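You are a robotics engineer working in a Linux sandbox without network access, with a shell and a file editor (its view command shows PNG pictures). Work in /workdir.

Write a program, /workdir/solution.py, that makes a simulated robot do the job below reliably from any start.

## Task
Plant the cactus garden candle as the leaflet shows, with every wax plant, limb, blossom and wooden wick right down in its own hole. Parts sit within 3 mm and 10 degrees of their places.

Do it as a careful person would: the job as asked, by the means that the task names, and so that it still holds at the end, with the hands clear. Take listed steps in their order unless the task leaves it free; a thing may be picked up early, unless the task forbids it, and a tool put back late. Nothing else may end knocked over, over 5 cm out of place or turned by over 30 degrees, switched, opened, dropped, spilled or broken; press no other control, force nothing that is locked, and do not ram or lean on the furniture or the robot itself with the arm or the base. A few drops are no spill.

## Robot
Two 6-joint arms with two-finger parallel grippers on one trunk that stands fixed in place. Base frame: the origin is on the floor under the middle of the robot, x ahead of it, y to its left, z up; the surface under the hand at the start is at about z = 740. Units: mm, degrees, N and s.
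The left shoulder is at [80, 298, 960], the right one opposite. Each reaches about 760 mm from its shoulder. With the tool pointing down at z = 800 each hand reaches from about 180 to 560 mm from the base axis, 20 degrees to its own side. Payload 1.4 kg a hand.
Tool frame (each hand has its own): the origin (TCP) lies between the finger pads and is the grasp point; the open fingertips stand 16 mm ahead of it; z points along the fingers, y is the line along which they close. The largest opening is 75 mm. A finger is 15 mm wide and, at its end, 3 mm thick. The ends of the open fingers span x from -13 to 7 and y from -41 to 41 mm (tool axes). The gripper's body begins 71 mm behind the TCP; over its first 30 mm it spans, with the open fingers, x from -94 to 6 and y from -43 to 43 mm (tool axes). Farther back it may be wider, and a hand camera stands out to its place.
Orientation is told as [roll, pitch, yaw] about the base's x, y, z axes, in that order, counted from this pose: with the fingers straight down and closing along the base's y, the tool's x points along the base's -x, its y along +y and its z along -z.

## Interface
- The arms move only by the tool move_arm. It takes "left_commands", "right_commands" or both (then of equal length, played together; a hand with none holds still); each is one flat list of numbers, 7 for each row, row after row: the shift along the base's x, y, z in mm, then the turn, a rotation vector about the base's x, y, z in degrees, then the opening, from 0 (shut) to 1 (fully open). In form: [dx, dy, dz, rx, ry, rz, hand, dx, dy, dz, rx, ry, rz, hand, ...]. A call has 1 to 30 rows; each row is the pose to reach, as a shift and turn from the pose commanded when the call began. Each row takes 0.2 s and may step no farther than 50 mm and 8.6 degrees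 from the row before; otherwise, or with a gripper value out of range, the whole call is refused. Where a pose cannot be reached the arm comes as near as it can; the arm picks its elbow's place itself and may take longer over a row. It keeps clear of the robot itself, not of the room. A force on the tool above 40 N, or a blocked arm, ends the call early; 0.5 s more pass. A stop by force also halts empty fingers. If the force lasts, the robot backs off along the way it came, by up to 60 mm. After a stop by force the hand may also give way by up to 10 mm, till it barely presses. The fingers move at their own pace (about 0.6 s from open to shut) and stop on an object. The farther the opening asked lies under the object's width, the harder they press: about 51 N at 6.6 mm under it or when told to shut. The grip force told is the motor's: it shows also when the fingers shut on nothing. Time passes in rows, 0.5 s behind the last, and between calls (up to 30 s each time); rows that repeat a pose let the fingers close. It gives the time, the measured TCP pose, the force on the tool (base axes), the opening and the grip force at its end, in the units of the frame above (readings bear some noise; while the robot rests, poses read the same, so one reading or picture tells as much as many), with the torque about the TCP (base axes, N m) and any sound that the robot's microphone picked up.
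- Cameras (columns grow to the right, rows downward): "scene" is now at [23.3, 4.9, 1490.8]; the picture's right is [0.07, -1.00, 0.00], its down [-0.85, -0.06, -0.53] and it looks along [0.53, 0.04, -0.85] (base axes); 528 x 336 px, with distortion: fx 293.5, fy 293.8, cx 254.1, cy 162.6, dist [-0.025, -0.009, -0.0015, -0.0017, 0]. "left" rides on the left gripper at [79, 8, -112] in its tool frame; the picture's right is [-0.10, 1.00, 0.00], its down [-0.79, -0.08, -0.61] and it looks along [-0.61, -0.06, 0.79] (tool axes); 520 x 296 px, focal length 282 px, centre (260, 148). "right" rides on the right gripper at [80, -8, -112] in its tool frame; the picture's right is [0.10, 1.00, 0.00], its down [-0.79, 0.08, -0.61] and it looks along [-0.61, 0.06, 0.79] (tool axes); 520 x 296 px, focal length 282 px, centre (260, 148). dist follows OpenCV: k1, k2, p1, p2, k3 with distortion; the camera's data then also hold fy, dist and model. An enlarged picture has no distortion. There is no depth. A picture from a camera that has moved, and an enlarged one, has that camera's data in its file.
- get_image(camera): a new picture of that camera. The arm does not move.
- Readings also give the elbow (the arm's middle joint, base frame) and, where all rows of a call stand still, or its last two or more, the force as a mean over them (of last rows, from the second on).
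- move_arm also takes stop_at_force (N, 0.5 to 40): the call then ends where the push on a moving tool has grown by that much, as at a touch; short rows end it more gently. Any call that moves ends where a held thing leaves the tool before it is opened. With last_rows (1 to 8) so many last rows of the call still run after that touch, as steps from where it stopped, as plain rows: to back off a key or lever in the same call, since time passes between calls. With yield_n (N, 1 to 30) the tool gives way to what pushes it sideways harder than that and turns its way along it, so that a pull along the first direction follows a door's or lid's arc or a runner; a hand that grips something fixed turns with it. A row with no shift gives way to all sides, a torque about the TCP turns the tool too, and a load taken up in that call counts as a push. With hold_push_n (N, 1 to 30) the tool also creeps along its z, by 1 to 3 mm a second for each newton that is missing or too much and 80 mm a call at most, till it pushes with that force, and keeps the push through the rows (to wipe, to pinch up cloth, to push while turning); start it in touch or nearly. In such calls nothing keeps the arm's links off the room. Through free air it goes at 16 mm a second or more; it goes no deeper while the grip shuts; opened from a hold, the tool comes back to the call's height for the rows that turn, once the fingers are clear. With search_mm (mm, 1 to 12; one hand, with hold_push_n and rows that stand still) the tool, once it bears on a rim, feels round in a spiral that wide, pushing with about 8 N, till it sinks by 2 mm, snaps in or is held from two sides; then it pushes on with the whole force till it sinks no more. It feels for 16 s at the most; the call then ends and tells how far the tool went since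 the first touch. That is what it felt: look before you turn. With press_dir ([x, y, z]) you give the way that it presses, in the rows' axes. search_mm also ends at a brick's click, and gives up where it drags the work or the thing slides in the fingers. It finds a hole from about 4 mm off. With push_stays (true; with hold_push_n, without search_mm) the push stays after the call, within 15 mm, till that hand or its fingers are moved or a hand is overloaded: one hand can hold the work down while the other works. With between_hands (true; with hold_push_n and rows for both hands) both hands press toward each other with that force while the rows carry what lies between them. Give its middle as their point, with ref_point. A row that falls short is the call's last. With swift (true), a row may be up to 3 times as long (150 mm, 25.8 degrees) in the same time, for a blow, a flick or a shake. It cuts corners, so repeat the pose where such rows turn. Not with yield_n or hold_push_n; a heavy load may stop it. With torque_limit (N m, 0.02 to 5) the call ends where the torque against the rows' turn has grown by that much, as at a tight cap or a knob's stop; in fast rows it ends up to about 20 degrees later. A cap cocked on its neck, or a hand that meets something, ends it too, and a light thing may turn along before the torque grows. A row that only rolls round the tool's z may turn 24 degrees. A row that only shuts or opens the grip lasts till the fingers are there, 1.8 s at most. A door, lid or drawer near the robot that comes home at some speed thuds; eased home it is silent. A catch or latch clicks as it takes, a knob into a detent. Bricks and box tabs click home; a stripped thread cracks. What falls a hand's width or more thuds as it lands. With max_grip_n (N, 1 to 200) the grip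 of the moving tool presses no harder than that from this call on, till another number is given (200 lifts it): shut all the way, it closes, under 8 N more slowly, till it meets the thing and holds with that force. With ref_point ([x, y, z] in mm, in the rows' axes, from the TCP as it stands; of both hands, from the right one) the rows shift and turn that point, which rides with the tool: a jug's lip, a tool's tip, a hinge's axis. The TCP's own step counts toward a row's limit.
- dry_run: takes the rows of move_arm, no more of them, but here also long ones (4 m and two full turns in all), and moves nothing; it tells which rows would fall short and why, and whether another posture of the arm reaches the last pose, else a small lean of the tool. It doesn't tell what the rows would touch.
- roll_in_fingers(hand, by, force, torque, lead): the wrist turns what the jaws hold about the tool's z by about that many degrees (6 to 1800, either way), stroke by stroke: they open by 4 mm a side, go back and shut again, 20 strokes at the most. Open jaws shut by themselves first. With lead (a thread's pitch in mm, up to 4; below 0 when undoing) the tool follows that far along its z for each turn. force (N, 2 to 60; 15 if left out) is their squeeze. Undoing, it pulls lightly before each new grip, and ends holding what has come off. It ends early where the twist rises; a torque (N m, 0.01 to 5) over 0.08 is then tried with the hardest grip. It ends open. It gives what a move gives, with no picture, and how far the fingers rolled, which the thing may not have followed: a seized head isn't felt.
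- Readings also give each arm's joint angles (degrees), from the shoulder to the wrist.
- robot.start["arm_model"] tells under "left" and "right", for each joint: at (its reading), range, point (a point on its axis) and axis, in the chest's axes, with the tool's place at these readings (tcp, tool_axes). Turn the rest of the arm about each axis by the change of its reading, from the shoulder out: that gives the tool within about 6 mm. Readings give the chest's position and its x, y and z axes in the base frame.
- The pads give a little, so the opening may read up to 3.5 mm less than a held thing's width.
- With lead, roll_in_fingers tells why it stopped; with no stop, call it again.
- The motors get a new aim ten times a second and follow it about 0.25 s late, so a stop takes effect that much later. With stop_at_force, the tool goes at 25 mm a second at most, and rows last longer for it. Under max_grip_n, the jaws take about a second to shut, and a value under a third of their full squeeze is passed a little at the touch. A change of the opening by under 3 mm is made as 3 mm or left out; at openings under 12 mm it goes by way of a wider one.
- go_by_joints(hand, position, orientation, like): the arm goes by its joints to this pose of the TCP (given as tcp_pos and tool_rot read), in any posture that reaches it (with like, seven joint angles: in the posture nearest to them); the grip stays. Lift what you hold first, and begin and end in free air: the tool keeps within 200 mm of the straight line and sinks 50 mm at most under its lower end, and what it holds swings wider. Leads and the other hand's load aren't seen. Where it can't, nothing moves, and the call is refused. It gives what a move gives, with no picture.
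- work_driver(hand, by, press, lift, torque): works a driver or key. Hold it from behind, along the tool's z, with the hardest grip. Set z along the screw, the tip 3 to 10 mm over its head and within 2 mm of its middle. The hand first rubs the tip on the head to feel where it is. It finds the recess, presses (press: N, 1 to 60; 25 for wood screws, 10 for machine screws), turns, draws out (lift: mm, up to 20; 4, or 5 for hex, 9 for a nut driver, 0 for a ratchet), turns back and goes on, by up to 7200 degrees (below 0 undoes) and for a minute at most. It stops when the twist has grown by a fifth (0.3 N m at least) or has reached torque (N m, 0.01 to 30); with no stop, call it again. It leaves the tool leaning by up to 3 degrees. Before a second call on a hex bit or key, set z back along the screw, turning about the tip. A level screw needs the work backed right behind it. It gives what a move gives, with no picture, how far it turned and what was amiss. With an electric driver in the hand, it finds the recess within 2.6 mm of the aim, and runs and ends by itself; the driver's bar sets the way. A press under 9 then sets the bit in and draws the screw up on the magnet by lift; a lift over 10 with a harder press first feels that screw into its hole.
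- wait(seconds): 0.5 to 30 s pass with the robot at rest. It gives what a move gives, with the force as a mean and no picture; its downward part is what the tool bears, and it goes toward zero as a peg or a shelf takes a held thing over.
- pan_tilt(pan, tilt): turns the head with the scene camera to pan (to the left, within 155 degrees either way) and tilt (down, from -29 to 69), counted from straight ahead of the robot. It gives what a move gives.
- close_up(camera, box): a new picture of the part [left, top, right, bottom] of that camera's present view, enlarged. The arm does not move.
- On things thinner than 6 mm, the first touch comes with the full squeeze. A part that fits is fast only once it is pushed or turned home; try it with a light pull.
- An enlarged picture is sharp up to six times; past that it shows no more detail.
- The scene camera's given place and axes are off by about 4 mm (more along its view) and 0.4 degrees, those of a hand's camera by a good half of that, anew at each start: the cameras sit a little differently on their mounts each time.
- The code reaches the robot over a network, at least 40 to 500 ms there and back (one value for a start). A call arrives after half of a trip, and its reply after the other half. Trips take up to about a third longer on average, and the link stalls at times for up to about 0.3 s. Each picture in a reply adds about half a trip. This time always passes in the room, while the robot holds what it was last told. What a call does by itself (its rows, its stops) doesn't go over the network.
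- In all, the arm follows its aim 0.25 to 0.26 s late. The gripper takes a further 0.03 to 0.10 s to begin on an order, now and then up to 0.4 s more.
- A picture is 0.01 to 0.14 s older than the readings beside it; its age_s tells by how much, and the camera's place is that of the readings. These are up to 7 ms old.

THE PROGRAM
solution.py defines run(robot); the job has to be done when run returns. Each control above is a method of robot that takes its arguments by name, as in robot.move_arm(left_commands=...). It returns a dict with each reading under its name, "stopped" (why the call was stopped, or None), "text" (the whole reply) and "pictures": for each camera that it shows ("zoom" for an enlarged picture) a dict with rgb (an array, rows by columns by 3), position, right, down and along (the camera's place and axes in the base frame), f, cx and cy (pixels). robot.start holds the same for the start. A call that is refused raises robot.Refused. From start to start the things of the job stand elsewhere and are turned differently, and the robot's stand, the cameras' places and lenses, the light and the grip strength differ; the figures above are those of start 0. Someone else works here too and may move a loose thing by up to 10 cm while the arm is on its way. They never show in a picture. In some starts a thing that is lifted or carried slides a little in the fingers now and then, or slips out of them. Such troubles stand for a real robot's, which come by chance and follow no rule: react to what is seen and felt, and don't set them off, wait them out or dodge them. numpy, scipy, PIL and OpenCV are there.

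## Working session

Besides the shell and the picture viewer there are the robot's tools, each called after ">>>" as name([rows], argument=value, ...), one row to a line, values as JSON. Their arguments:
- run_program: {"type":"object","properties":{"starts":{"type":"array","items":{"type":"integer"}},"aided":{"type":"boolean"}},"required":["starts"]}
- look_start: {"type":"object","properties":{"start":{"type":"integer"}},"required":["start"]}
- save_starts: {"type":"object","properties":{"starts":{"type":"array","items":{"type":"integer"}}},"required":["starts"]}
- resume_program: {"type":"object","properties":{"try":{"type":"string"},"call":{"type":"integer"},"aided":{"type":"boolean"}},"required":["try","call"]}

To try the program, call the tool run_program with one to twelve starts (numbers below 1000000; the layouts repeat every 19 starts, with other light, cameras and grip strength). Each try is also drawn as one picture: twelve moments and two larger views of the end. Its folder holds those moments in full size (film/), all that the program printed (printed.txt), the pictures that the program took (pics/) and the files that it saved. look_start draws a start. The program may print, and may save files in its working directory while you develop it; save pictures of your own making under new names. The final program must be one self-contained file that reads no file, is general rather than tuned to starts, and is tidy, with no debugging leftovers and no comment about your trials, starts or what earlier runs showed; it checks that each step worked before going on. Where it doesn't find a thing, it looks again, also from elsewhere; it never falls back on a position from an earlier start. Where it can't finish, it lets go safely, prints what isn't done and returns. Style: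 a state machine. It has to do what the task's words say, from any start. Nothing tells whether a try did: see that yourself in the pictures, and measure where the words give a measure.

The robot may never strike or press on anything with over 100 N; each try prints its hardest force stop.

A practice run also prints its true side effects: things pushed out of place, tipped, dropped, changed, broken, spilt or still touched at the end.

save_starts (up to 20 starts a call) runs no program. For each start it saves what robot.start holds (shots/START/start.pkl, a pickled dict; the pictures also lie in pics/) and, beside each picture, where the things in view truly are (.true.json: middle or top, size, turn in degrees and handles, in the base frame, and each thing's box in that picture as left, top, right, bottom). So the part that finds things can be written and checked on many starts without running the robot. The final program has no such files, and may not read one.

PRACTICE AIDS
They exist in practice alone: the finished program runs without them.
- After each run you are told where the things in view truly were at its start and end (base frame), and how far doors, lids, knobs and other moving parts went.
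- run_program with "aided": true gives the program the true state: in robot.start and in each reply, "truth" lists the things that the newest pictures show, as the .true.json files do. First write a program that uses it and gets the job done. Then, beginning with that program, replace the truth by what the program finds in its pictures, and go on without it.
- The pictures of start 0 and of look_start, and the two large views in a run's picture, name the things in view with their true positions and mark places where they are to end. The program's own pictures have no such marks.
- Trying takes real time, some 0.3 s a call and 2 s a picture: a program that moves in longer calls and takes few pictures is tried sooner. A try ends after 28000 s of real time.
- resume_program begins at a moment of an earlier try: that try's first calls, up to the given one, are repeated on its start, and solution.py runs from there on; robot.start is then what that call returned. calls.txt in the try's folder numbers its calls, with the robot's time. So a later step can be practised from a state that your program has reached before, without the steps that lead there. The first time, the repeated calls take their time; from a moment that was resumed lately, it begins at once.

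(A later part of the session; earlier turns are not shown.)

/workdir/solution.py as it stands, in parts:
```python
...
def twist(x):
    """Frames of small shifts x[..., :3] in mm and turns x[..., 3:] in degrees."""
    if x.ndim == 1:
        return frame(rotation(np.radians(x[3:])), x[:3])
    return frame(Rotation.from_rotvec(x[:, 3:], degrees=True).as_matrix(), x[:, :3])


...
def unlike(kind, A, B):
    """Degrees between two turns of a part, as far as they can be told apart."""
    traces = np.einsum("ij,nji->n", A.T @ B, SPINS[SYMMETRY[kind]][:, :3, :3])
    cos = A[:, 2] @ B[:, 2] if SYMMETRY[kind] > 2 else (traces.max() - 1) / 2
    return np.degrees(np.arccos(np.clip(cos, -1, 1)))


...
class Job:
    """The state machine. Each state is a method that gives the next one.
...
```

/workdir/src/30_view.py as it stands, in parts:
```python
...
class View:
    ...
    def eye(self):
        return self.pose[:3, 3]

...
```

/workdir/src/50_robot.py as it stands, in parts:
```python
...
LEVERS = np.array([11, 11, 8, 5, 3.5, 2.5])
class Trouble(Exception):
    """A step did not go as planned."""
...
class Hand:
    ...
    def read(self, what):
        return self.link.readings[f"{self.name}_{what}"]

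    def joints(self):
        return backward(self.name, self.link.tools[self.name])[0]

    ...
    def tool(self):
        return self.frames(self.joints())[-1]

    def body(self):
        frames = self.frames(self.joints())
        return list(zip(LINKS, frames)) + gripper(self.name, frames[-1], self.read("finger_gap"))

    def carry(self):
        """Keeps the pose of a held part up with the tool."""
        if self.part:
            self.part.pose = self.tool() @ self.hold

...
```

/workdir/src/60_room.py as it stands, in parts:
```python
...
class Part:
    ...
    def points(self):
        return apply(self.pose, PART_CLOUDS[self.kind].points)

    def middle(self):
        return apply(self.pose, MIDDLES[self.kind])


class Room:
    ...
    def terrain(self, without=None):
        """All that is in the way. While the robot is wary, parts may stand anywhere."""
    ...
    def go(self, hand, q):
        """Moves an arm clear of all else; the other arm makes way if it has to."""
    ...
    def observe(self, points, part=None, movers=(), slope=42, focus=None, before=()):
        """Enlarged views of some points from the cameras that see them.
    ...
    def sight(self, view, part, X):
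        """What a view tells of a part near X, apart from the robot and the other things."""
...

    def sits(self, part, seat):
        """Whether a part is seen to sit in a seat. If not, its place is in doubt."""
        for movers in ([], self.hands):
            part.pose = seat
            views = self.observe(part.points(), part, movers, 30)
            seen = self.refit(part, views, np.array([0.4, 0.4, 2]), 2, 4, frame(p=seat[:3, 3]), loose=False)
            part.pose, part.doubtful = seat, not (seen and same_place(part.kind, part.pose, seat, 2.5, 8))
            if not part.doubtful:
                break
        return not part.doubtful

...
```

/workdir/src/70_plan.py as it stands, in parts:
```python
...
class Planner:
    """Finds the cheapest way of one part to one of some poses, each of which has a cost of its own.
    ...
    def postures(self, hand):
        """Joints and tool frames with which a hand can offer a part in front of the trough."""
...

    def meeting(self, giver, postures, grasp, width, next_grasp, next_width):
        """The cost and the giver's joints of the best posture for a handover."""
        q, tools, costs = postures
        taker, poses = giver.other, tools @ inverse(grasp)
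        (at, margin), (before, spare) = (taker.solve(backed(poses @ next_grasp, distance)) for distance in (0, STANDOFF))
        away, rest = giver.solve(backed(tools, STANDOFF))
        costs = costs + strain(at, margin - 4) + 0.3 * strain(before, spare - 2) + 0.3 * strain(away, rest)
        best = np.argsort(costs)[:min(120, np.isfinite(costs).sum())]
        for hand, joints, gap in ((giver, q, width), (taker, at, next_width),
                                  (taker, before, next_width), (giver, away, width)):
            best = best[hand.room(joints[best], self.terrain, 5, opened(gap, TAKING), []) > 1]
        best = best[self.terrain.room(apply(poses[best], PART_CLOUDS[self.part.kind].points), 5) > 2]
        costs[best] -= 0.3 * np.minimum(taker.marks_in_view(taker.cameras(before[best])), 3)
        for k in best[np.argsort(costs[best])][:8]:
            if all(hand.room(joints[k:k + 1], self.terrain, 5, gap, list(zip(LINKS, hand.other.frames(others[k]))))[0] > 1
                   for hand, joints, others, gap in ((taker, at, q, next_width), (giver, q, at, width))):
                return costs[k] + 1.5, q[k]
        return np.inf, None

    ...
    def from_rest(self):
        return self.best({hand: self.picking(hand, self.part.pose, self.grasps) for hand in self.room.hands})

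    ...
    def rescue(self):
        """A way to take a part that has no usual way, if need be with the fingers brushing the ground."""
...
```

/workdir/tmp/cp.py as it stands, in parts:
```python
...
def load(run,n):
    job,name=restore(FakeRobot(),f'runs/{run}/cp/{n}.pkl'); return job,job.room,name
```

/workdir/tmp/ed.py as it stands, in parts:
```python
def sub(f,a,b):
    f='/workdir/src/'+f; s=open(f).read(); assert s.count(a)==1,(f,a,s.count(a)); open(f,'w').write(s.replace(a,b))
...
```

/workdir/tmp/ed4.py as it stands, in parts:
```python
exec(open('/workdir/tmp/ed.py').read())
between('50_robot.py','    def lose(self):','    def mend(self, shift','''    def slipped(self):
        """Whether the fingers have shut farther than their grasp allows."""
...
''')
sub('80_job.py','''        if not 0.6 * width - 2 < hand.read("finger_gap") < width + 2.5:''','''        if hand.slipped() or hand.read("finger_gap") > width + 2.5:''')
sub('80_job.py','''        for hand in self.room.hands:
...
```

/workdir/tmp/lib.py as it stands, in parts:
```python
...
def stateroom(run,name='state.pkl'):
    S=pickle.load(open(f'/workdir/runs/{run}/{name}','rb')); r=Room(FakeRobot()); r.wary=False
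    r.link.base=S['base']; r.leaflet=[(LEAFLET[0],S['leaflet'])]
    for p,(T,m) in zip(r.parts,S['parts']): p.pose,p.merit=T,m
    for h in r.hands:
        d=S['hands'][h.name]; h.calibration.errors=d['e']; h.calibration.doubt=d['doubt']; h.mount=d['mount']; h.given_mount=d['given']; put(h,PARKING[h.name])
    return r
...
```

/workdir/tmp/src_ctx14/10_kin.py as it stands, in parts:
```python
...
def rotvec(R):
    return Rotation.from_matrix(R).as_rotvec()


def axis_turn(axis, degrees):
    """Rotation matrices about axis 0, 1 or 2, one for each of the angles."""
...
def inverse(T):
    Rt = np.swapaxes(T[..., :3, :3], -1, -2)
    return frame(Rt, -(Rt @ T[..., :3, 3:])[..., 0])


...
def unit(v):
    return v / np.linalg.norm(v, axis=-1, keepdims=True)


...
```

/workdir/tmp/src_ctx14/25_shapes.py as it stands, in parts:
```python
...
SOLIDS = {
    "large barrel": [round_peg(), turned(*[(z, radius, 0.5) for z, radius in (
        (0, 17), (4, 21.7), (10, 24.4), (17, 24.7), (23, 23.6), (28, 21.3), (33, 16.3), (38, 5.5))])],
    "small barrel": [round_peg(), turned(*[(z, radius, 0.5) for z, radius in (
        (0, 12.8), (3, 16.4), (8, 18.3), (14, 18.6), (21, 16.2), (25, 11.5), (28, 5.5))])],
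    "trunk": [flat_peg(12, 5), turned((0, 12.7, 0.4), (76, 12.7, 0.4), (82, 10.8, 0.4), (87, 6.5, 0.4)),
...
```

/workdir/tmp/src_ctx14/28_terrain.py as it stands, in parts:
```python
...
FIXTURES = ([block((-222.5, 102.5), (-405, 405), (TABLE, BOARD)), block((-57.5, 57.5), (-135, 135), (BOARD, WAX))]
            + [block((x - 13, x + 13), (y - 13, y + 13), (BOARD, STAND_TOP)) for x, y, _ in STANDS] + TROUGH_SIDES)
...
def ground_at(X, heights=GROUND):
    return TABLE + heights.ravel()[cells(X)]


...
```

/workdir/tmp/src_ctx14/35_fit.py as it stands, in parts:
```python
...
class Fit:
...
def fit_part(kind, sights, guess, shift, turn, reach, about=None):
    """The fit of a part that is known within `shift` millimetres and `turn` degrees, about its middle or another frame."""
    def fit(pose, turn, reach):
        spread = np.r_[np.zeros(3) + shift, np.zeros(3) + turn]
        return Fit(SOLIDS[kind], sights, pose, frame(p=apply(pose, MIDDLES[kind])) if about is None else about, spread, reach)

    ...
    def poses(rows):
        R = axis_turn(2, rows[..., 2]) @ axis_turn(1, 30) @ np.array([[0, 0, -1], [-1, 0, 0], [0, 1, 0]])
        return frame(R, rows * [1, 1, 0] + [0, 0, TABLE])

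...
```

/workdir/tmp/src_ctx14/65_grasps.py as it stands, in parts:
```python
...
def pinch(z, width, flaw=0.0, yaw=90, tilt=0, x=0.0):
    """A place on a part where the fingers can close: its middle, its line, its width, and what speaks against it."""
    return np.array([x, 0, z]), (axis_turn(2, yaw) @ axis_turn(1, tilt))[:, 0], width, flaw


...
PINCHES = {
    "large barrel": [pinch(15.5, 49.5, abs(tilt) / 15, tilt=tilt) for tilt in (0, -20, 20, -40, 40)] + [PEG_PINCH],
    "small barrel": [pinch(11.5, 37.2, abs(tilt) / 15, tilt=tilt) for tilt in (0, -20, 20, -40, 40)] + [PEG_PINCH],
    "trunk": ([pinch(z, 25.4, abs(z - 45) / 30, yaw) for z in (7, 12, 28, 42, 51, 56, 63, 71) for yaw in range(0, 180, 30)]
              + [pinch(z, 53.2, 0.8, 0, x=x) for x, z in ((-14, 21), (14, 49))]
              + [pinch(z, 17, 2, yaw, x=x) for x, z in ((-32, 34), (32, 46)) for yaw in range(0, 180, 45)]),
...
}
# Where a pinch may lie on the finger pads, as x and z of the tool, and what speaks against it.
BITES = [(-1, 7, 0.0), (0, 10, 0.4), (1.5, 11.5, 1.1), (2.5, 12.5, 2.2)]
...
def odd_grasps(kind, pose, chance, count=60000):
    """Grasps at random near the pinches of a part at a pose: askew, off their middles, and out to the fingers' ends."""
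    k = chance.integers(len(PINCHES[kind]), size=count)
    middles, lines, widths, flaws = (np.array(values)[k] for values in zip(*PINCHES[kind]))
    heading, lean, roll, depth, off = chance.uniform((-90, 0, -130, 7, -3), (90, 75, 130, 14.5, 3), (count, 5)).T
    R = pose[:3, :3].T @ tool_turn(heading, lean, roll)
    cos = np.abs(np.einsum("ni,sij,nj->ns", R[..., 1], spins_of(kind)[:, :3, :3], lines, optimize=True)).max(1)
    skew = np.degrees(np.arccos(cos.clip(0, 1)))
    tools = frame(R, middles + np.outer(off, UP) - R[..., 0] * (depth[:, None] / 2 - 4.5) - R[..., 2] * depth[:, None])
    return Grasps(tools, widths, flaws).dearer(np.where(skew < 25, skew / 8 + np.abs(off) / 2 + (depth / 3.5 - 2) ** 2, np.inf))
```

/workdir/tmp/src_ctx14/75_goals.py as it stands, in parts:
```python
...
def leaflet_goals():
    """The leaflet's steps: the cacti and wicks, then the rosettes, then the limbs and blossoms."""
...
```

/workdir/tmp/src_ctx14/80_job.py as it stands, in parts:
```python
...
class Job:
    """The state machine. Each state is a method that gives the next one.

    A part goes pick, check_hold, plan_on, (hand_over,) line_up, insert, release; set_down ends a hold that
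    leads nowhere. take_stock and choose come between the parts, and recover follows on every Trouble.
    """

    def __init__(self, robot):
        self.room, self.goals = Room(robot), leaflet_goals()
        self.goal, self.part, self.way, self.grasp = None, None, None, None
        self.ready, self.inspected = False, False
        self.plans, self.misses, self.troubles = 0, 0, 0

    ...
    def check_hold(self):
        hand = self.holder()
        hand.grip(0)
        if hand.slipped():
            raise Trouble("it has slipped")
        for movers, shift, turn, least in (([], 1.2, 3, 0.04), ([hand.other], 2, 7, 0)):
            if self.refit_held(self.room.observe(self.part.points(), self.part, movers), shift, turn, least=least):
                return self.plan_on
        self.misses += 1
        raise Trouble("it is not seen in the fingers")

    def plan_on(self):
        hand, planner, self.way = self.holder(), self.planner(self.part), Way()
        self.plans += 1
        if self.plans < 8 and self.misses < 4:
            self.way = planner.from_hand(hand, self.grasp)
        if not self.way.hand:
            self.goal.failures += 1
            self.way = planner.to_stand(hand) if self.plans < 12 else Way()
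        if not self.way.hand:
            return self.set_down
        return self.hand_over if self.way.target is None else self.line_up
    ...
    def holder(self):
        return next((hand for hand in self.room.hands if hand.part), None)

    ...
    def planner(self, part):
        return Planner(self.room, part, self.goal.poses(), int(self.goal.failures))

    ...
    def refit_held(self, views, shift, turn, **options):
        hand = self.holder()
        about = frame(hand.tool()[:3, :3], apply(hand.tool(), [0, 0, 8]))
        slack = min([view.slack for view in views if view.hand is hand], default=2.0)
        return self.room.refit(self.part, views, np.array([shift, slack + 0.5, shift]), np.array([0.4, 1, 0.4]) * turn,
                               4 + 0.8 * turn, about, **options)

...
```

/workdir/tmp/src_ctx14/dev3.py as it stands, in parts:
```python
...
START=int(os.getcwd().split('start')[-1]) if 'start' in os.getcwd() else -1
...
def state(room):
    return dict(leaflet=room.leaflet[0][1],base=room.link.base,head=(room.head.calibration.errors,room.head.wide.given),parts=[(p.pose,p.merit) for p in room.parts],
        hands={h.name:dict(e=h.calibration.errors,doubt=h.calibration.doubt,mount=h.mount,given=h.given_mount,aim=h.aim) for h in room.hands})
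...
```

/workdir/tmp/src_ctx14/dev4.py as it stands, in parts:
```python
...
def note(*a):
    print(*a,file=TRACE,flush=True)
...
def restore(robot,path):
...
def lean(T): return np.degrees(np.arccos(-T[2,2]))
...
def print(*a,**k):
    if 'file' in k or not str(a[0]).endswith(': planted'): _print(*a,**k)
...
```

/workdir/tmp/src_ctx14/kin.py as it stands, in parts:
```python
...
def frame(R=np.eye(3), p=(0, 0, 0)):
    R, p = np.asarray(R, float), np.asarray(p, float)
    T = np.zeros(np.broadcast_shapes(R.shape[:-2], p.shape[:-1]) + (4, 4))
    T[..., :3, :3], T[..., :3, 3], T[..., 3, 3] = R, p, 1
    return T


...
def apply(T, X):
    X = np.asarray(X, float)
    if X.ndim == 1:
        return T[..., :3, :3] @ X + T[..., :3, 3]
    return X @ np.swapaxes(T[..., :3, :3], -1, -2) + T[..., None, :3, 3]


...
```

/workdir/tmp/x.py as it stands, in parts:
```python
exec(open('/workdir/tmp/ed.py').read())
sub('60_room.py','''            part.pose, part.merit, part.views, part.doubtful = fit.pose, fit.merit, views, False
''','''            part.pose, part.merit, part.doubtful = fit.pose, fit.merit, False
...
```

```bash
cd /workdir; cp -r src tmp/src_ctx15; cat > tmp/drop.py <<'E'
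# offline: drop my own models of the parts on my own model of the board, to get plausible resting poses
exec(open('/workdir/tmp/lib.py').read())
import mujoco
def runof(k): return sorted(glob.glob(f'/workdir/runs/02[234]_start{k}/state.pkl'))[-1].split('/')[3]
def scene(k,n):
    room=stateroom(runof(k)); goals=leaflet_goals()
    for i,g in enumerate(goals):
        p=next(p for p in room.parts if str(p)==g.name and all(x.part is not p for x in goals))
        if i==n: return room,goals,g,p
        p.pose=g.poses()[0][0]; g.part=p
def model(room,part):
    A=[];G=[]
    def mesh(X):
        A.append('<mesh name="m%d" vertex="%s"/>'%(len(A),' '.join('%.5f'%v for v in (X/1000).ravel()))); return '<geom type="mesh" mesh="m%d"/>'%(len(A)-1)
    for s,T in [(s,np.eye(4)) for s in FIXTURES]+room.leaflet+[b for p in room.parts if p is not part for b in p.body()]: G.append(mesh(apply(T,s.corners)))
    B=''.join(mesh(s.corners) for s in SOLIDS[part.kind])
    return mujoco.MjModel.from_xml_string(f'<mujoco><option timestep="0.001" cone="elliptic"><flag multiccd="enable"/></option><default><geom friction="0.7 0.003 0.0002" condim="6" solref="0.004 1"/></default><asset>{"".join(A)}</asset><worldbody><geom type="plane" size="2 2 1" pos="0 0 0.74"/>{"".join(G)}<body><freejoint/>{B}</body></worldbody></mujoco>')
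def drop(m,rng,at):
    d=mujoco.MjData(m); q=Rotation.from_rotvec(rng.normal(size=3)*0.5+[0,0,rng.uniform(-3,3)]).as_quat()
    d.qpos[:]=[*(np.array(at)/1000),q[3],*q[:3]]; d.qvel[:3]=rng.normal(size=3)*0.08; d.qvel[3:]=rng.normal(size=3)*3
    mujoco.mj_step(m,d,2500); q=d.qpos
    return frame(Rotation.from_quat([*q[4:7],q[3]]).as_matrix(),q[:3]*1000)
if __name__=='__main__':
    rng=np.random.default_rng(1); out=[]
    for t in range(400):
        k=int(rng.integers(19)); n=int(rng.integers(18)); room,goals,g,p=scene(k,n); m=model(room,p)
        a,b=p.middle(),g.poses()[0][0][:3,3]; s=rng.random(); at=a+(b-a)*s+rng.normal(size=3)*[25,20,0]
        if rng.random()<0.3: at=np.array([-120,0,0])+rng.normal(size=3)*[30,70,0]
        at[2]=max(ground_at(at+20*np.mgrid[-1:2,-1:2,:1].reshape(3,-1).T,room.terrain(p).heights).max()+35,810)+rng.uniform(0,40)
        out.append((k,n,drop(m,rng,at)))
    pickle.dump(out,open('/workdir/tmp/drops.pkl','wb'))
E
export OMP_NUM_THREADS=1; time python tmp/drop.py; cat > tmp/drop2.py <<'E'
__name__='x'; exec(open('/workdir/tmp/drop.py').read())
D=pickle.load(open('/workdir/tmp/drops.pkl','rb')); res={}
ids=range(int(sys.argv[1]),int(sys.argv[2])) if sys.argv[1]!='-' else map(int,sys.argv[2:])
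for i in ids:
    k,n,T=D[i]; room,goals,g,p=scene(k,n); p.pose=T; t=time.process_time()
    P=Planner(room,p,g.poses(),0); w=P.from_rest(); how='rest'
    if not w.hand: w=P.rescue(); how='rescue' if w.hand else 'NONE'
    if w.hand and w.target is None and w.meeting is None: how='deadend'
    print(i,k,p,how,'%.1f'%w.cost,p.middle().round(),'tilt %.0f'%np.degrees(np.arccos(T[2,2].clip(-1,1))),'[%.0fs]'%(time.process_time()-t),flush=True)
E
(python tmp/drop2.py 0 200 > tmp/d0.txt 2>&1 &) ; (python tmp/drop2.py 200 400 > tmp/d1.txt 2>&1 &); sleep 420; cat tmp/d[01].txt | wc -l; cat tmp/d[01].txt | grep -v " rest "
```

```text
306
1 7 green plump rosette rescue 9.1 [-73.  -2. 761.] tilt 44 [11s]
3 16 brown wick rescue 20.2 [-94.   4. 750.] tilt 90 [4s]
4 18 orange blossom rescue 5.7 [ -77. -256.  758.] tilt 54 [20s]
5 14 lime small pad rescue 7.3 [-124.  -14.  754.] tilt 85 [8s]
8 5 lime large pad rescue 13.8 [  -9. -189.  756.] tilt 90 [11s]
12 17 brown wick rescue 18.7 [-137.  -25.  750.] tilt 90 [5s]
22 7 brown wick rescue 20.3 [-126.   50.  750.] tilt 90 [5s]
27 10 brown wick rescue 21.0 [-111.   50.  750.] tilt 90 [4s]
32 11 lime small pad NONE inf [ 24. -50. 788.] tilt 88 [1s]
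33 18 brown wick rescue 21.7 [-100. -218.  750.] tilt 90 [2s]
36 16 lime small pad rescue 21.7 [-158.  151.  754.] tilt 85 [12s]
40 13 lime small pad rescue 24.9 [-78.  21. 754.] tilt 88 [4s]
45 13 lime small pad NONE inf [ 18. -28. 788.] tilt 88 [1s]
52 7 lime small pad rescue 17.4 [-86.  36. 754.] tilt 85 [9s]
55 2 brown wick rescue 18.1 [-231. -265.  747.] tilt 107 [6s]
59 12 lime small pad rescue 20.1 [-162.  -61.  754.] tilt 88 [7s]
60 17 lime small pad NONE inf [165. -90. 750.] tilt 73 [1s]
61 6 brown wick rescue 24.2 [ -68. -223.  750.] tilt 90 [2s]
62 18 lime large pad rescue 17.2 [ 119. -122.  752.] tilt 101 [3s]
72 15 brown wick rescue 24.4 [-72. -90. 750.] tilt 90 [1s]
76 12 lime small pad rescue 13.3 [ -3.  45. 795.] tilt 69 [2s]
86 17 orange blossom rescue 12.8 [ -39. -148.  758.] tilt 151 [8s]
89 4 yellow blossom rescue 12.5 [-20. -94. 792.] tilt 54 [3s]
91 16 brown wick NONE inf [157.  72. 746.] tilt 90 [1s]
103 15 lime small pad NONE inf [ 15. -32. 788.] tilt 88 [1s]
105 14 brown wick rescue 20.0 [-99.  87. 750.] tilt 90 [3s]
106 17 lime large pad NONE inf [ 95. -86. 756.] tilt 90 [1s]
112 9 purple leafy rosette rescue 18.4 [ 10.  31. 796.] tilt 67 [6s]
113 3 brown wick rescue 21.8 [-86. -15. 750.] tilt 90 [3s]
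114 10 blue plump rosette rescue 11.9 [ 22. -51. 795.] tilt 44 [3s]
115 7 lime small pad rescue 8.1 [-182.   51.  754.] tilt 85 [7s]
119 9 blue plump rosette rescue 5.9 [-72.  47. 761.] tilt 44 [11s]
122 11 brown wick rescue 19.0 [-115. -285.  750.] tilt 90 [3s]
126 1 brown wick rescue 21.1 [-121.   73.  750.] tilt 90 [4s]
140 15 lime small pad rescue 20.4 [-130.   65.  754.] tilt 85 [8s]
142 1 lime small pad rescue 41.9 [ 29. 176. 755.] tilt 105 [2s]
143 2 brown wick rescue 17.7 [-150.   -8.  750.] tilt 90 [4s]
149 18 brown wick rescue 20.8 [-121. -268.  750.] tilt 90 [2s]
151 1 brown wick rescue 25.6 [-169. -245.  750.] tilt 90 [5s]
155 7 pink blossom rescue 16.1 [ -8.  76. 792.] tilt 54 [5s]
156 16 lime large pad rescue 13.3 [  10. -212.  762.] tilt 76 [11s]
202 1 lime small pad rescue 39.4 [ -8. -35. 796.] tilt 66 [5s]
203 3 lime large pad rescue 17.6 [  22. -160.  756.] tilt 90 [5s]
206 16 green arm NONE inf [ 83. -43. 757.] tilt 90 [3s]
207 9 lime small pad rescue 14.1 [-70. 152. 754.] tilt 85 [5s]
218 14 brown wick rescue 26.1 [ -17. -175.  750.] tilt 90 [5s]
223 17 yellow blossom rescue 28.9 [ 32. -43. 792.] tilt 54 [8s]
226 1 lime small pad rescue 19.0 [-73. -37. 754.] tilt 88 [2s]
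234 12 brown wick rescue 26.7 [-132.   23.  750.] tilt 90 [7s]
238 14 brown wick rescue 22.9 [-26.  23. 784.] tilt 90 [2s]
239 11 orange blossom rescue 20.2 [ -63. -151.  758.] tilt 54 [19s]
242 5 orange blossom rescue 18.0 [-22. -90. 792.] tilt 54 [3s]
247 17 orange blossom rescue 13.7 [-68. -14. 758.] tilt 151 [11s]
249 17 lime small pad rescue 12.9 [ 37. 179. 764.] tilt 119 [5s]
251 3 lime small pad NONE inf [ -4. 101. 796.] tilt 65 [1s]
252 14 lime large pad rescue 16.9 [  71. -188.  761.] tilt 77 [5s]
256 18 yellow blossom rescue 13.4 [-69. -81. 758.] tilt 151 [9s]
259 9 white pale rosette rescue 9.1 [ -55. -168.  761.] tilt 44 [9s]
260 18 lime small pad rescue 23.5 [-93. 107. 754.] tilt 88 [12s]
263 4 green arm rescue 11.0 [ 159. -325.  748.] tilt 90 [7s]
264 17 brown wick rescue 26.2 [-35. -77. 784.] tilt 90 [4s]
265 10 lime small pad rescue 27.0 [-82. 155. 754.] tilt 85 [5s]
266 7 lime large pad rescue 18.4 [-80.  44. 756.] tilt 90 [3s]
267 10 lime small pad NONE inf [ -6.  37. 788.] tilt 85 [1s]
268 5 brown wick rescue 21.2 [  3.  -8. 784.] tilt 90 [3s]
271 2 lime small pad rescue 14.4 [ -1. 173. 754.] tilt 88 [3s]
272 11 pink blossom rescue 5.7 [ 16. 192. 758.] tilt 54 [5s]
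275 17 brown wick rescue 20.1 [-140.  109.  750.] tilt 90 [4s]
277 15 brown wick rescue 21.7 [ -3. -41. 784.] tilt 90 [2s]
279 17 lime small pad rescue 9.1 [-39. 239. 754.] tilt 88 [6s]
281 3 brown wick rescue 21.3 [-105.  -65.  750.] tilt 90 [3s]
285 6 brown wick rescue 21.2 [-93. -32. 750.] tilt 90 [3s]
286 15 brown wick rescue 20.4 [ -97. -301.  750.] tilt 90 [2s]
287 7 lime large pad rescue 28.5 [  34. -152.  766.] tilt 84 [2s]
290 18 green arm rescue 21.7 [ 24. -27. 791.] tilt 90 [8s]
292 17 lime small pad rescue 14.4 [-96.  47. 754.] tilt 85 [5s]
296 2 lime large pad rescue 10.8 [ 130. -162.  749.] tilt 95 [2s]
297 4 brown wick rescue 17.8 [-137.  -21.  750.] tilt 90 [5s]
298 11 lime large pad rescue 15.7 [-91. -61. 756.] tilt 90 [8s]
300 16 brown wick rescue 24.2 [-122. -360.  750.] tilt 90 [2s]
301 3 lime small pad NONE inf [ -3.  37. 788.] tilt 91 [1s]
302 0 lime small pad rescue 24.5 [   7. -116.  788.] tilt 85 [2s]
304 6 brown wick rescue 28.1 [-28.   8. 784.] tilt 90 [2s]
308 18 brown wick rescue 23.0 [ -76. -181.  750.] tilt 90 [3s]
309 15 lime small pad rescue 20.6 [ 10.  73. 795.] tilt 68 [1s]
310 10 lime small pad NONE inf [117. -60. 745.] tilt 88 [1s]
314 18 orange blossom rescue 25.4 [ 12.  48. 792.] tilt 54 [12s]
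317 16 lime large pad NONE inf [129. -18. 749.] tilt 83 [1s]
319 8 brown wick rescue 19.5 [ -96. -241.  750.] tilt 90 [2s]
323 6 lime large pad rescue 16.5 [-51. -50. 792.] tilt 94 [10s]
324 17 lime small pad NONE inf [107. -29. 751.] tilt 71 [2s]
325 12 lime small pad rescue 16.0 [-93. 156. 754.] tilt 85 [9s]
327 13 lime small pad NONE inf [-65.  38. 758.] tilt 75 [1s]
329 5 lime small pad rescue 18.9 [-111.  159.  754.] tilt 88 [7s]
330 18 green large barrel NONE inf [269. 221. 762.] tilt 31 [2s]
331 3 lime small pad rescue 26.7 [  3. -89. 788.] tilt 85 [5s]
335 1 lime large pad rescue 14.3 [-109. -117.  756.] tilt 90 [8s]
339 6 brown wick rescue 24.9 [  -6. -104.  784.] tilt 90 [3s]
341 12 brown wick rescue 21.6 [-104. -235.  750.] tilt 90 [3s]
344 1 blue plump rosette rescue 11.1 [ -3. -10. 795.] tilt 44 [4s]
real	0m41.255s
user	0m38.643s
sys	0m1.577s
```

```bash
cd /workdir; sleep 100; cat tmp/d[01].txt | wc -l; cat tmp/d[01].txt | awk '{for(i=1;i<=NF;i++) if($i~/^(rest|rescue|NONE|deadend)$/){k=$(i-1); n[k]++; if($i=="NONE")z[k]++; if($i=="rescue")r[k]++}} END{for(k in n)print k,n[k],"rescue",r[k]+0,"none",z[k]+0}'; grep -h NONE tmp/d[01].txt | cut -d' ' -f1 | tr '\n' ' ' | tee tmp/none.txt
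python - <<'E'
exec(open('/workdir/tmp/ed.py').read())
sub('65_grasps.py','''# Where a pinch may lie on the finger pads''','''# More pinches for a part that lies where the usual ones find no room: end to end, and across a flat peg.
ODD_PINCHES = {
    "small pad": [pinch(11.7, 41.4, 3, 0, 90, 4), pinch(-6.5, 8, 2, 0), pinch(-6.5, 4, 3)],
    "large pad": [pinch(21.8, 61.6, 3, 0, 90), pinch(-6.5, 12, 4, 0)],
    "arm": [pinch(11, 40, 3, 0, 90)],
    "wick": [pinch(6, 34, 3, 0, 90)],
}
# Where a pinch may lie on the finger pads''')
sub('65_grasps.py','''    k = chance.integers(len(PINCHES[kind]), size=count)
    middles, lines, widths, flaws = (np.array(values)[k] for values in zip(*PINCHES[kind]))''','''    pinches = PINCHES[kind] + ODD_PINCHES.get(kind, [])
    k = chance.integers(len(pinches), size=count)
    middles, lines, widths, flaws = (np.array(values)[k] for values in zip(*pinches))''')
E
export OMP_NUM_THREADS=1; sed -i "s/'%.1f'%w.cost,p.middle/'%.1f w%.0f'%(w.cost,w.width),p.middle/" tmp/drop2.py; python tmp/drop2.py - $(cat tmp/none.txt)
```

```text
399
rose 15 rescue 0 none 0
wick 50 rescue 40 none 3
barrel 37 rescue 0 none 1
pad 69 rescue 43 none 18
arm 35 rescue 2 none 1
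trunk 20 rescue 0 none 0
rosette 89 rescue 6 none 1
blossom 84 rescue 12 none 0
32 45 60 91 103 106 185 187 191 206 251 267 301 310 317 324 327 330 365 372 374 378 379 384 32 11 lime small pad NONE inf w0 [ 24. -50. 788.] tilt 88 [2s]
45 13 lime small pad rescue 23.2 w8 [ 18. -28. 788.] tilt 88 [3s]
60 17 lime small pad NONE inf w0 [165. -90. 750.] tilt 73 [1s]
91 16 brown wick NONE inf w0 [157.  72. 746.] tilt 90 [1s]
103 15 lime small pad rescue 28.7 w8 [ 15. -32. 788.] tilt 88 [3s]
106 17 lime large pad rescue 19.2 w12 [ 95. -86. 756.] tilt 90 [4s]
185 1 lime small pad rescue 30.7 w41 [ 17. -26. 788.] tilt 88 [5s]
187 6 purple leafy rosette NONE inf w0 [146.  -6. 752.] tilt 148 [2s]
191 18 lime large pad rescue 29.2 w12 [ 143. -100.  747.] tilt 89 [1s]
206 16 green arm NONE inf w0 [ 83. -43. 757.] tilt 90 [3s]
251 3 lime small pad rescue 39.8 w41 [ -4. 101. 796.] tilt 65 [4s]
267 10 lime small pad NONE inf w0 [ -6.  37. 788.] tilt 85 [1s]
301 3 lime small pad rescue 29.9 w41 [ -3.  37. 788.] tilt 91 [7s]
310 10 lime small pad NONE inf w0 [117. -60. 745.] tilt 88 [1s]
317 16 lime large pad NONE inf w0 [129. -18. 749.] tilt 83 [1s]
324 17 lime small pad rescue 33.0 w41 [107. -29. 751.] tilt 71 [2s]
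327 13 lime small pad rescue 24.5 w8 [-65.  38. 758.] tilt 75 [4s]
330 18 green large barrel NONE inf w0 [269. 221. 762.] tilt 31 [2s]
365 10 lime small pad NONE inf w0 [110. 112. 747.] tilt 92 [1s]
372 9 lime small pad rescue 24.0 w41 [-18. -60. 794.] tilt 88 [4s]
374 12 lime small pad rescue 23.6 w8 [-13. 103. 788.] tilt 88 [5s]
378 0 brown wick NONE inf w0 [ 89.  37. 750.] tilt 90 [1s]
379 9 lime small pad NONE inf w0 [131.   3. 752.] tilt 69 [1s]
384 13 brown wick deadend 46.6 w34 [ 53. -54. 786.] tilt 85 [4s]
```

```bash
cd /workdir; grep -c "not seen in the fingers" runs/{038,039,044,046,054,064}_*/printed.txt | grep -v ":0"; grep "not seen in the fingers" runs/{044,046,054,064}_*/printed.txt; echo; grep -c "not gone into" runs/{044,046,054,064}_*/printed.txt | grep -v ":0" | tr '\n' ' '
```

```text
runs/038_start70/printed.txt:3
runs/039_start76/printed.txt:8
runs/039_start82/printed.txt:7

runs/044_start101/printed.txt:1 runs/044_start87/printed.txt:1 runs/044_start92/printed.txt:1 runs/044_start93/printed.txt:4 runs/046_start95/printed.txt:1 runs/046_start99/printed.txt:1 runs/054_start106/printed.txt:1 runs/054_start107/printed.txt:1 runs/054_start110/printed.txt:4 runs/054_start113/printed.txt:2 runs/064_start110/printed.txt:1 
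```

```bash
cd /workdir; python - <<'E'
exec(open('/workdir/tmp/ed.py').read())
sub('80_job.py','''                return self.plan_on
        self.misses += 1
        raise Trouble("it is not seen in the fingers")
''','''                return self.plan_on
        return self.show

    def show(self):
        hand = self.holder()
        self.room.go(hand, self.planner(self.part).showing(hand))
        views = self.room.observe(self.part.points(), self.part, [hand.other])
        self.room.turn_to_suit(self.part, views, hand.pinch())
        if self.refit_held(views, 1.2, 3):
            return self.plan_on
        hand.carry()
        self.misses += 1
        raise Trouble("it is not seen in the fingers")
''')
sub('80_job.py','''        about = frame(hand.tool()[:3, :3], apply(hand.tool(), [0, 0, 8]))
''','')
sub('80_job.py','''4 + 0.8 * turn, about, **options)''','''4 + 0.8 * turn, hand.pinch(), **options)''')
sub('80_job.py','''    A part goes pick, check_hold, plan_on, (hand_over,) line_up, insert, release; set_down ends a hold that
    leads nowhere. take_stock and choose come between the parts, and recover follows on every Trouble.''',
'''    A part goes pick, check_hold, (show,) plan_on, (hand_over,) line_up, insert, release; set_down ends a hold
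    that leads nowhere. take_stock and choose come between the parts, and recover follows on every Trouble.''')
sub('50_robot.py','''    def body(self):
        frames = self.frames(self.joints())''','''    def pinch(self):
        """The frame about which a held part can turn in the fingers."""
        return self.tool() @ frame(p=[0, 0, 8])

    def body(self):
        frames = self.frames(self.joints())''')
sub('60_room.py','''    def sits(self, part, seat):''','''    def turn_to_suit(self, part, views, about):
        """Gives a part that may have turned far about a frame's axes the pose that suits the views best."""
        sights = [self.sight(view, part, part.middle()) for view in views]
        turns = np.concatenate([axis_turn(1, np.arange(-105, 106, 35))] + [axis_turn(k, np.array([-35, 35])) for k in (0, 2)])
        fits = [fit_part(part.kind, sights, start, 3, 12, 8, about) for start in about @ frame(turns) @ inverse(about) @ part.pose]
        part.pose = fits[np.argmax([fit.merit - 0.03 * np.linalg.norm(rotvec(R)) for fit, R in zip(fits, turns)])].pose

    def sits(self, part, seat):''')
sub('70_plan.py','''    def meeting(self, giver,''','''    def showing(self, hand):
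        """Joints at which a hand holds the part in front of the trough, for the other cameras to look between the fingers."""
        q, tools, costs = self.postures(hand)
        ways = unit(self.room.head.wide.eye - tools[:, :3, 3])
        costs += 4 * np.abs((ways[:, None] @ tools[:, :3, 1:3])[:, 0]).sum(1) + 2 * self.chance.random(len(q))
        best = np.argsort(costs + np.linalg.norm((q - hand.aim) * LEVERS, axis=1) / 300)[:200]
        return q[best[hand.room(q[best], self.terrain, 5, body=[]).argmax()]]

    def meeting(self, giver,''')
E
grep -n "def axis_turn" -A12 src/10_kin.py; grep -n "def rotvec" -A8 src/10_kin.py; grep -n "def frame" -A10 src/10_kin.py
```

```text
14:def axis_turn(axis, degrees):
15-    """Rotation matrices about axis 0, 1 or 2, one for each of the angles."""
16-    a = np.radians(np.asarray(degrees, float))
17-    R = np.zeros(a.shape + (3, 3))
18-    i, j = (axis + 1) % 3, (axis + 2) % 3
19-    R[..., axis, axis] = 1
20-    R[..., i, i] = R[..., j, j] = np.cos(a)
21-    R[..., j, i] = np.sin(a)
22-    R[..., i, j] = -np.sin(a)
23-    return R
24-
25-
26-def frame(R=np.eye(3), p=(0, 0, 0)):
10:def rotvec(R):
11-    return Rotation.from_matrix(R).as_rotvec()
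12-
13-
14-def axis_turn(axis, degrees):
15-    """Rotation matrices about axis 0, 1 or 2, one for each of the angles."""
16-    a = np.radians(np.asarray(degrees, float))
17-    R = np.zeros(a.shape + (3, 3))
18-    i, j = (axis + 1) % 3, (axis + 2) % 3
26:def frame(R=np.eye(3), p=(0, 0, 0)):
27-    R, p = np.asarray(R, float), np.asarray(p, float)
28-    T = np.zeros(np.broadcast_shapes(R.shape[:-2], p.shape[:-1]) + (4, 4))
29-    T[..., :3, :3], T[..., :3, 3], T[..., 3, 3] = R, p, 1
30-    return T
31-
32-
33-def inverse(T):
34-    Rt = np.swapaxes(T[..., :3, :3], -1, -2)
35-    return frame(Rt, -(Rt @ T[..., :3, 3:])[..., 0])
36-
```

```bash
cd /workdir; cat > tmp/e2.py <<'E'
def STOP(job,name): return job.troubles>14
_check=Job.check_hold; RNG=np.random.default_rng(START); SHOWN=set()
def check_hold(self):
    nxt=_check(self)
    if nxt==self.plan_on and self.part not in SHOWN:
        SHOWN.add(self.part)
        if RNG.random()<(0.9 if self.part.kind=='small pad' else 0.3):
            hand=self.holder(); hold=hand.hold
            v=np.array([0,1,0])*RNG.choice([-1,1])*RNG.uniform(30,80) if RNG.random()<0.5 else unit(RNG.normal(size=3))*RNG.uniform(25,45)
            self.room.go(hand,self.planner(self.part).showing(hand))
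            P=frame(p=[0,0,8]); hand.hold=P@twist(np.r_[0,0,0,v])@inverse(P)@hold; hand.carry(); m=self.misses
            _go=self.room.go; self.room.go=lambda h,q: None if h is hand else _go(h,q)
            try: self.show(); ok=True
            except Trouble as t: ok=str(t)
            del self.room.go
            note('SHOWTEST',self.part,v.round(),ok,'off %.1f mm %.0f deg'%(np.linalg.norm(hand.hold[:3,3]-hold[:3,3]),unlike(self.part.kind,hand.hold[:3,:3],hold[:3,:3])))
            hand.hold=hold; hand.carry(); self.misses=m
            return _check(self)
    return nxt
check_hold.__name__='check_hold'; Job.check_hold=check_hold
E
sh build.sh src/dev3.py src/dev4.py tmp/e2.py; python - <<'E'
import os
os.makedirs('/workdir/tmp/w_start120',exist_ok=True); os.chdir('/workdir/tmp/w_start120')
import glob
exec(compile(open('/workdir/solution.py').read(),'s','exec'))
class R:
    class Refused(Exception): pass
    start={}
import re
tr=open('/workdir/runs/064_start120/trace.txt').read()
for c in re.findall(r'^line_up @(\d+)',tr,re.M)[::3]:
    job,name=restore(R(),'/workdir/runs/064_start120/cp/%s.pkl'%c); h=job.holder(); t=time.time()
    q=job.planner(job.part).showing(h); T=h.frames(q)[-1]; print(job.part,h.name,q.round(),T[:3,3].round(),'lean %.0f'%lean(T),h.room(q[None],job.room.terrain(job.part),5,body=[]),'%.1fs'%(time.time()-t))
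E
```

```text
green large barrel left [-10.  43.  89.  32. -56. -67.] [-142.  -16.  900.] lean 57 [4] 0.3s
brown wick left [-26.  64.  49.  49. -56. -68.] [-142. -156.  900.] lean 57 [4] 0.3s
purple leafy rosette right [17. 59. 57. 58. 58. 56.] [-142.  -86.  900.] lean 57 [4] 0.1s
red rose left [-17.  26. 103.  25. -54. 102.] [-142.  -16.  900.] lean 57 [4] 0.1s
white pale rosette left [-26.  64.  49.  49. -56. -69.] [-142. -156.  900.] lean 57 [4] 0.1s
lime small pad left [-11.  59.  59.  68. -57. -41.] [-142.  -16.  900.] lean 57 [4] 0.7s
lime small pad left [-25.  63.  60.  29. -68. -77.] [-142. -156.  900.] lean 70 [4] 0.1s
lime small pad left [-26.  64.  49.  49. -56. -69.] [-142. -156.  900.] lean 57 [4] 0.1s
orange blossom right [ 12.  29. 135. -60.  62. -51.] [-142. -156.  900.] lean 83 [4] 0.2s
```

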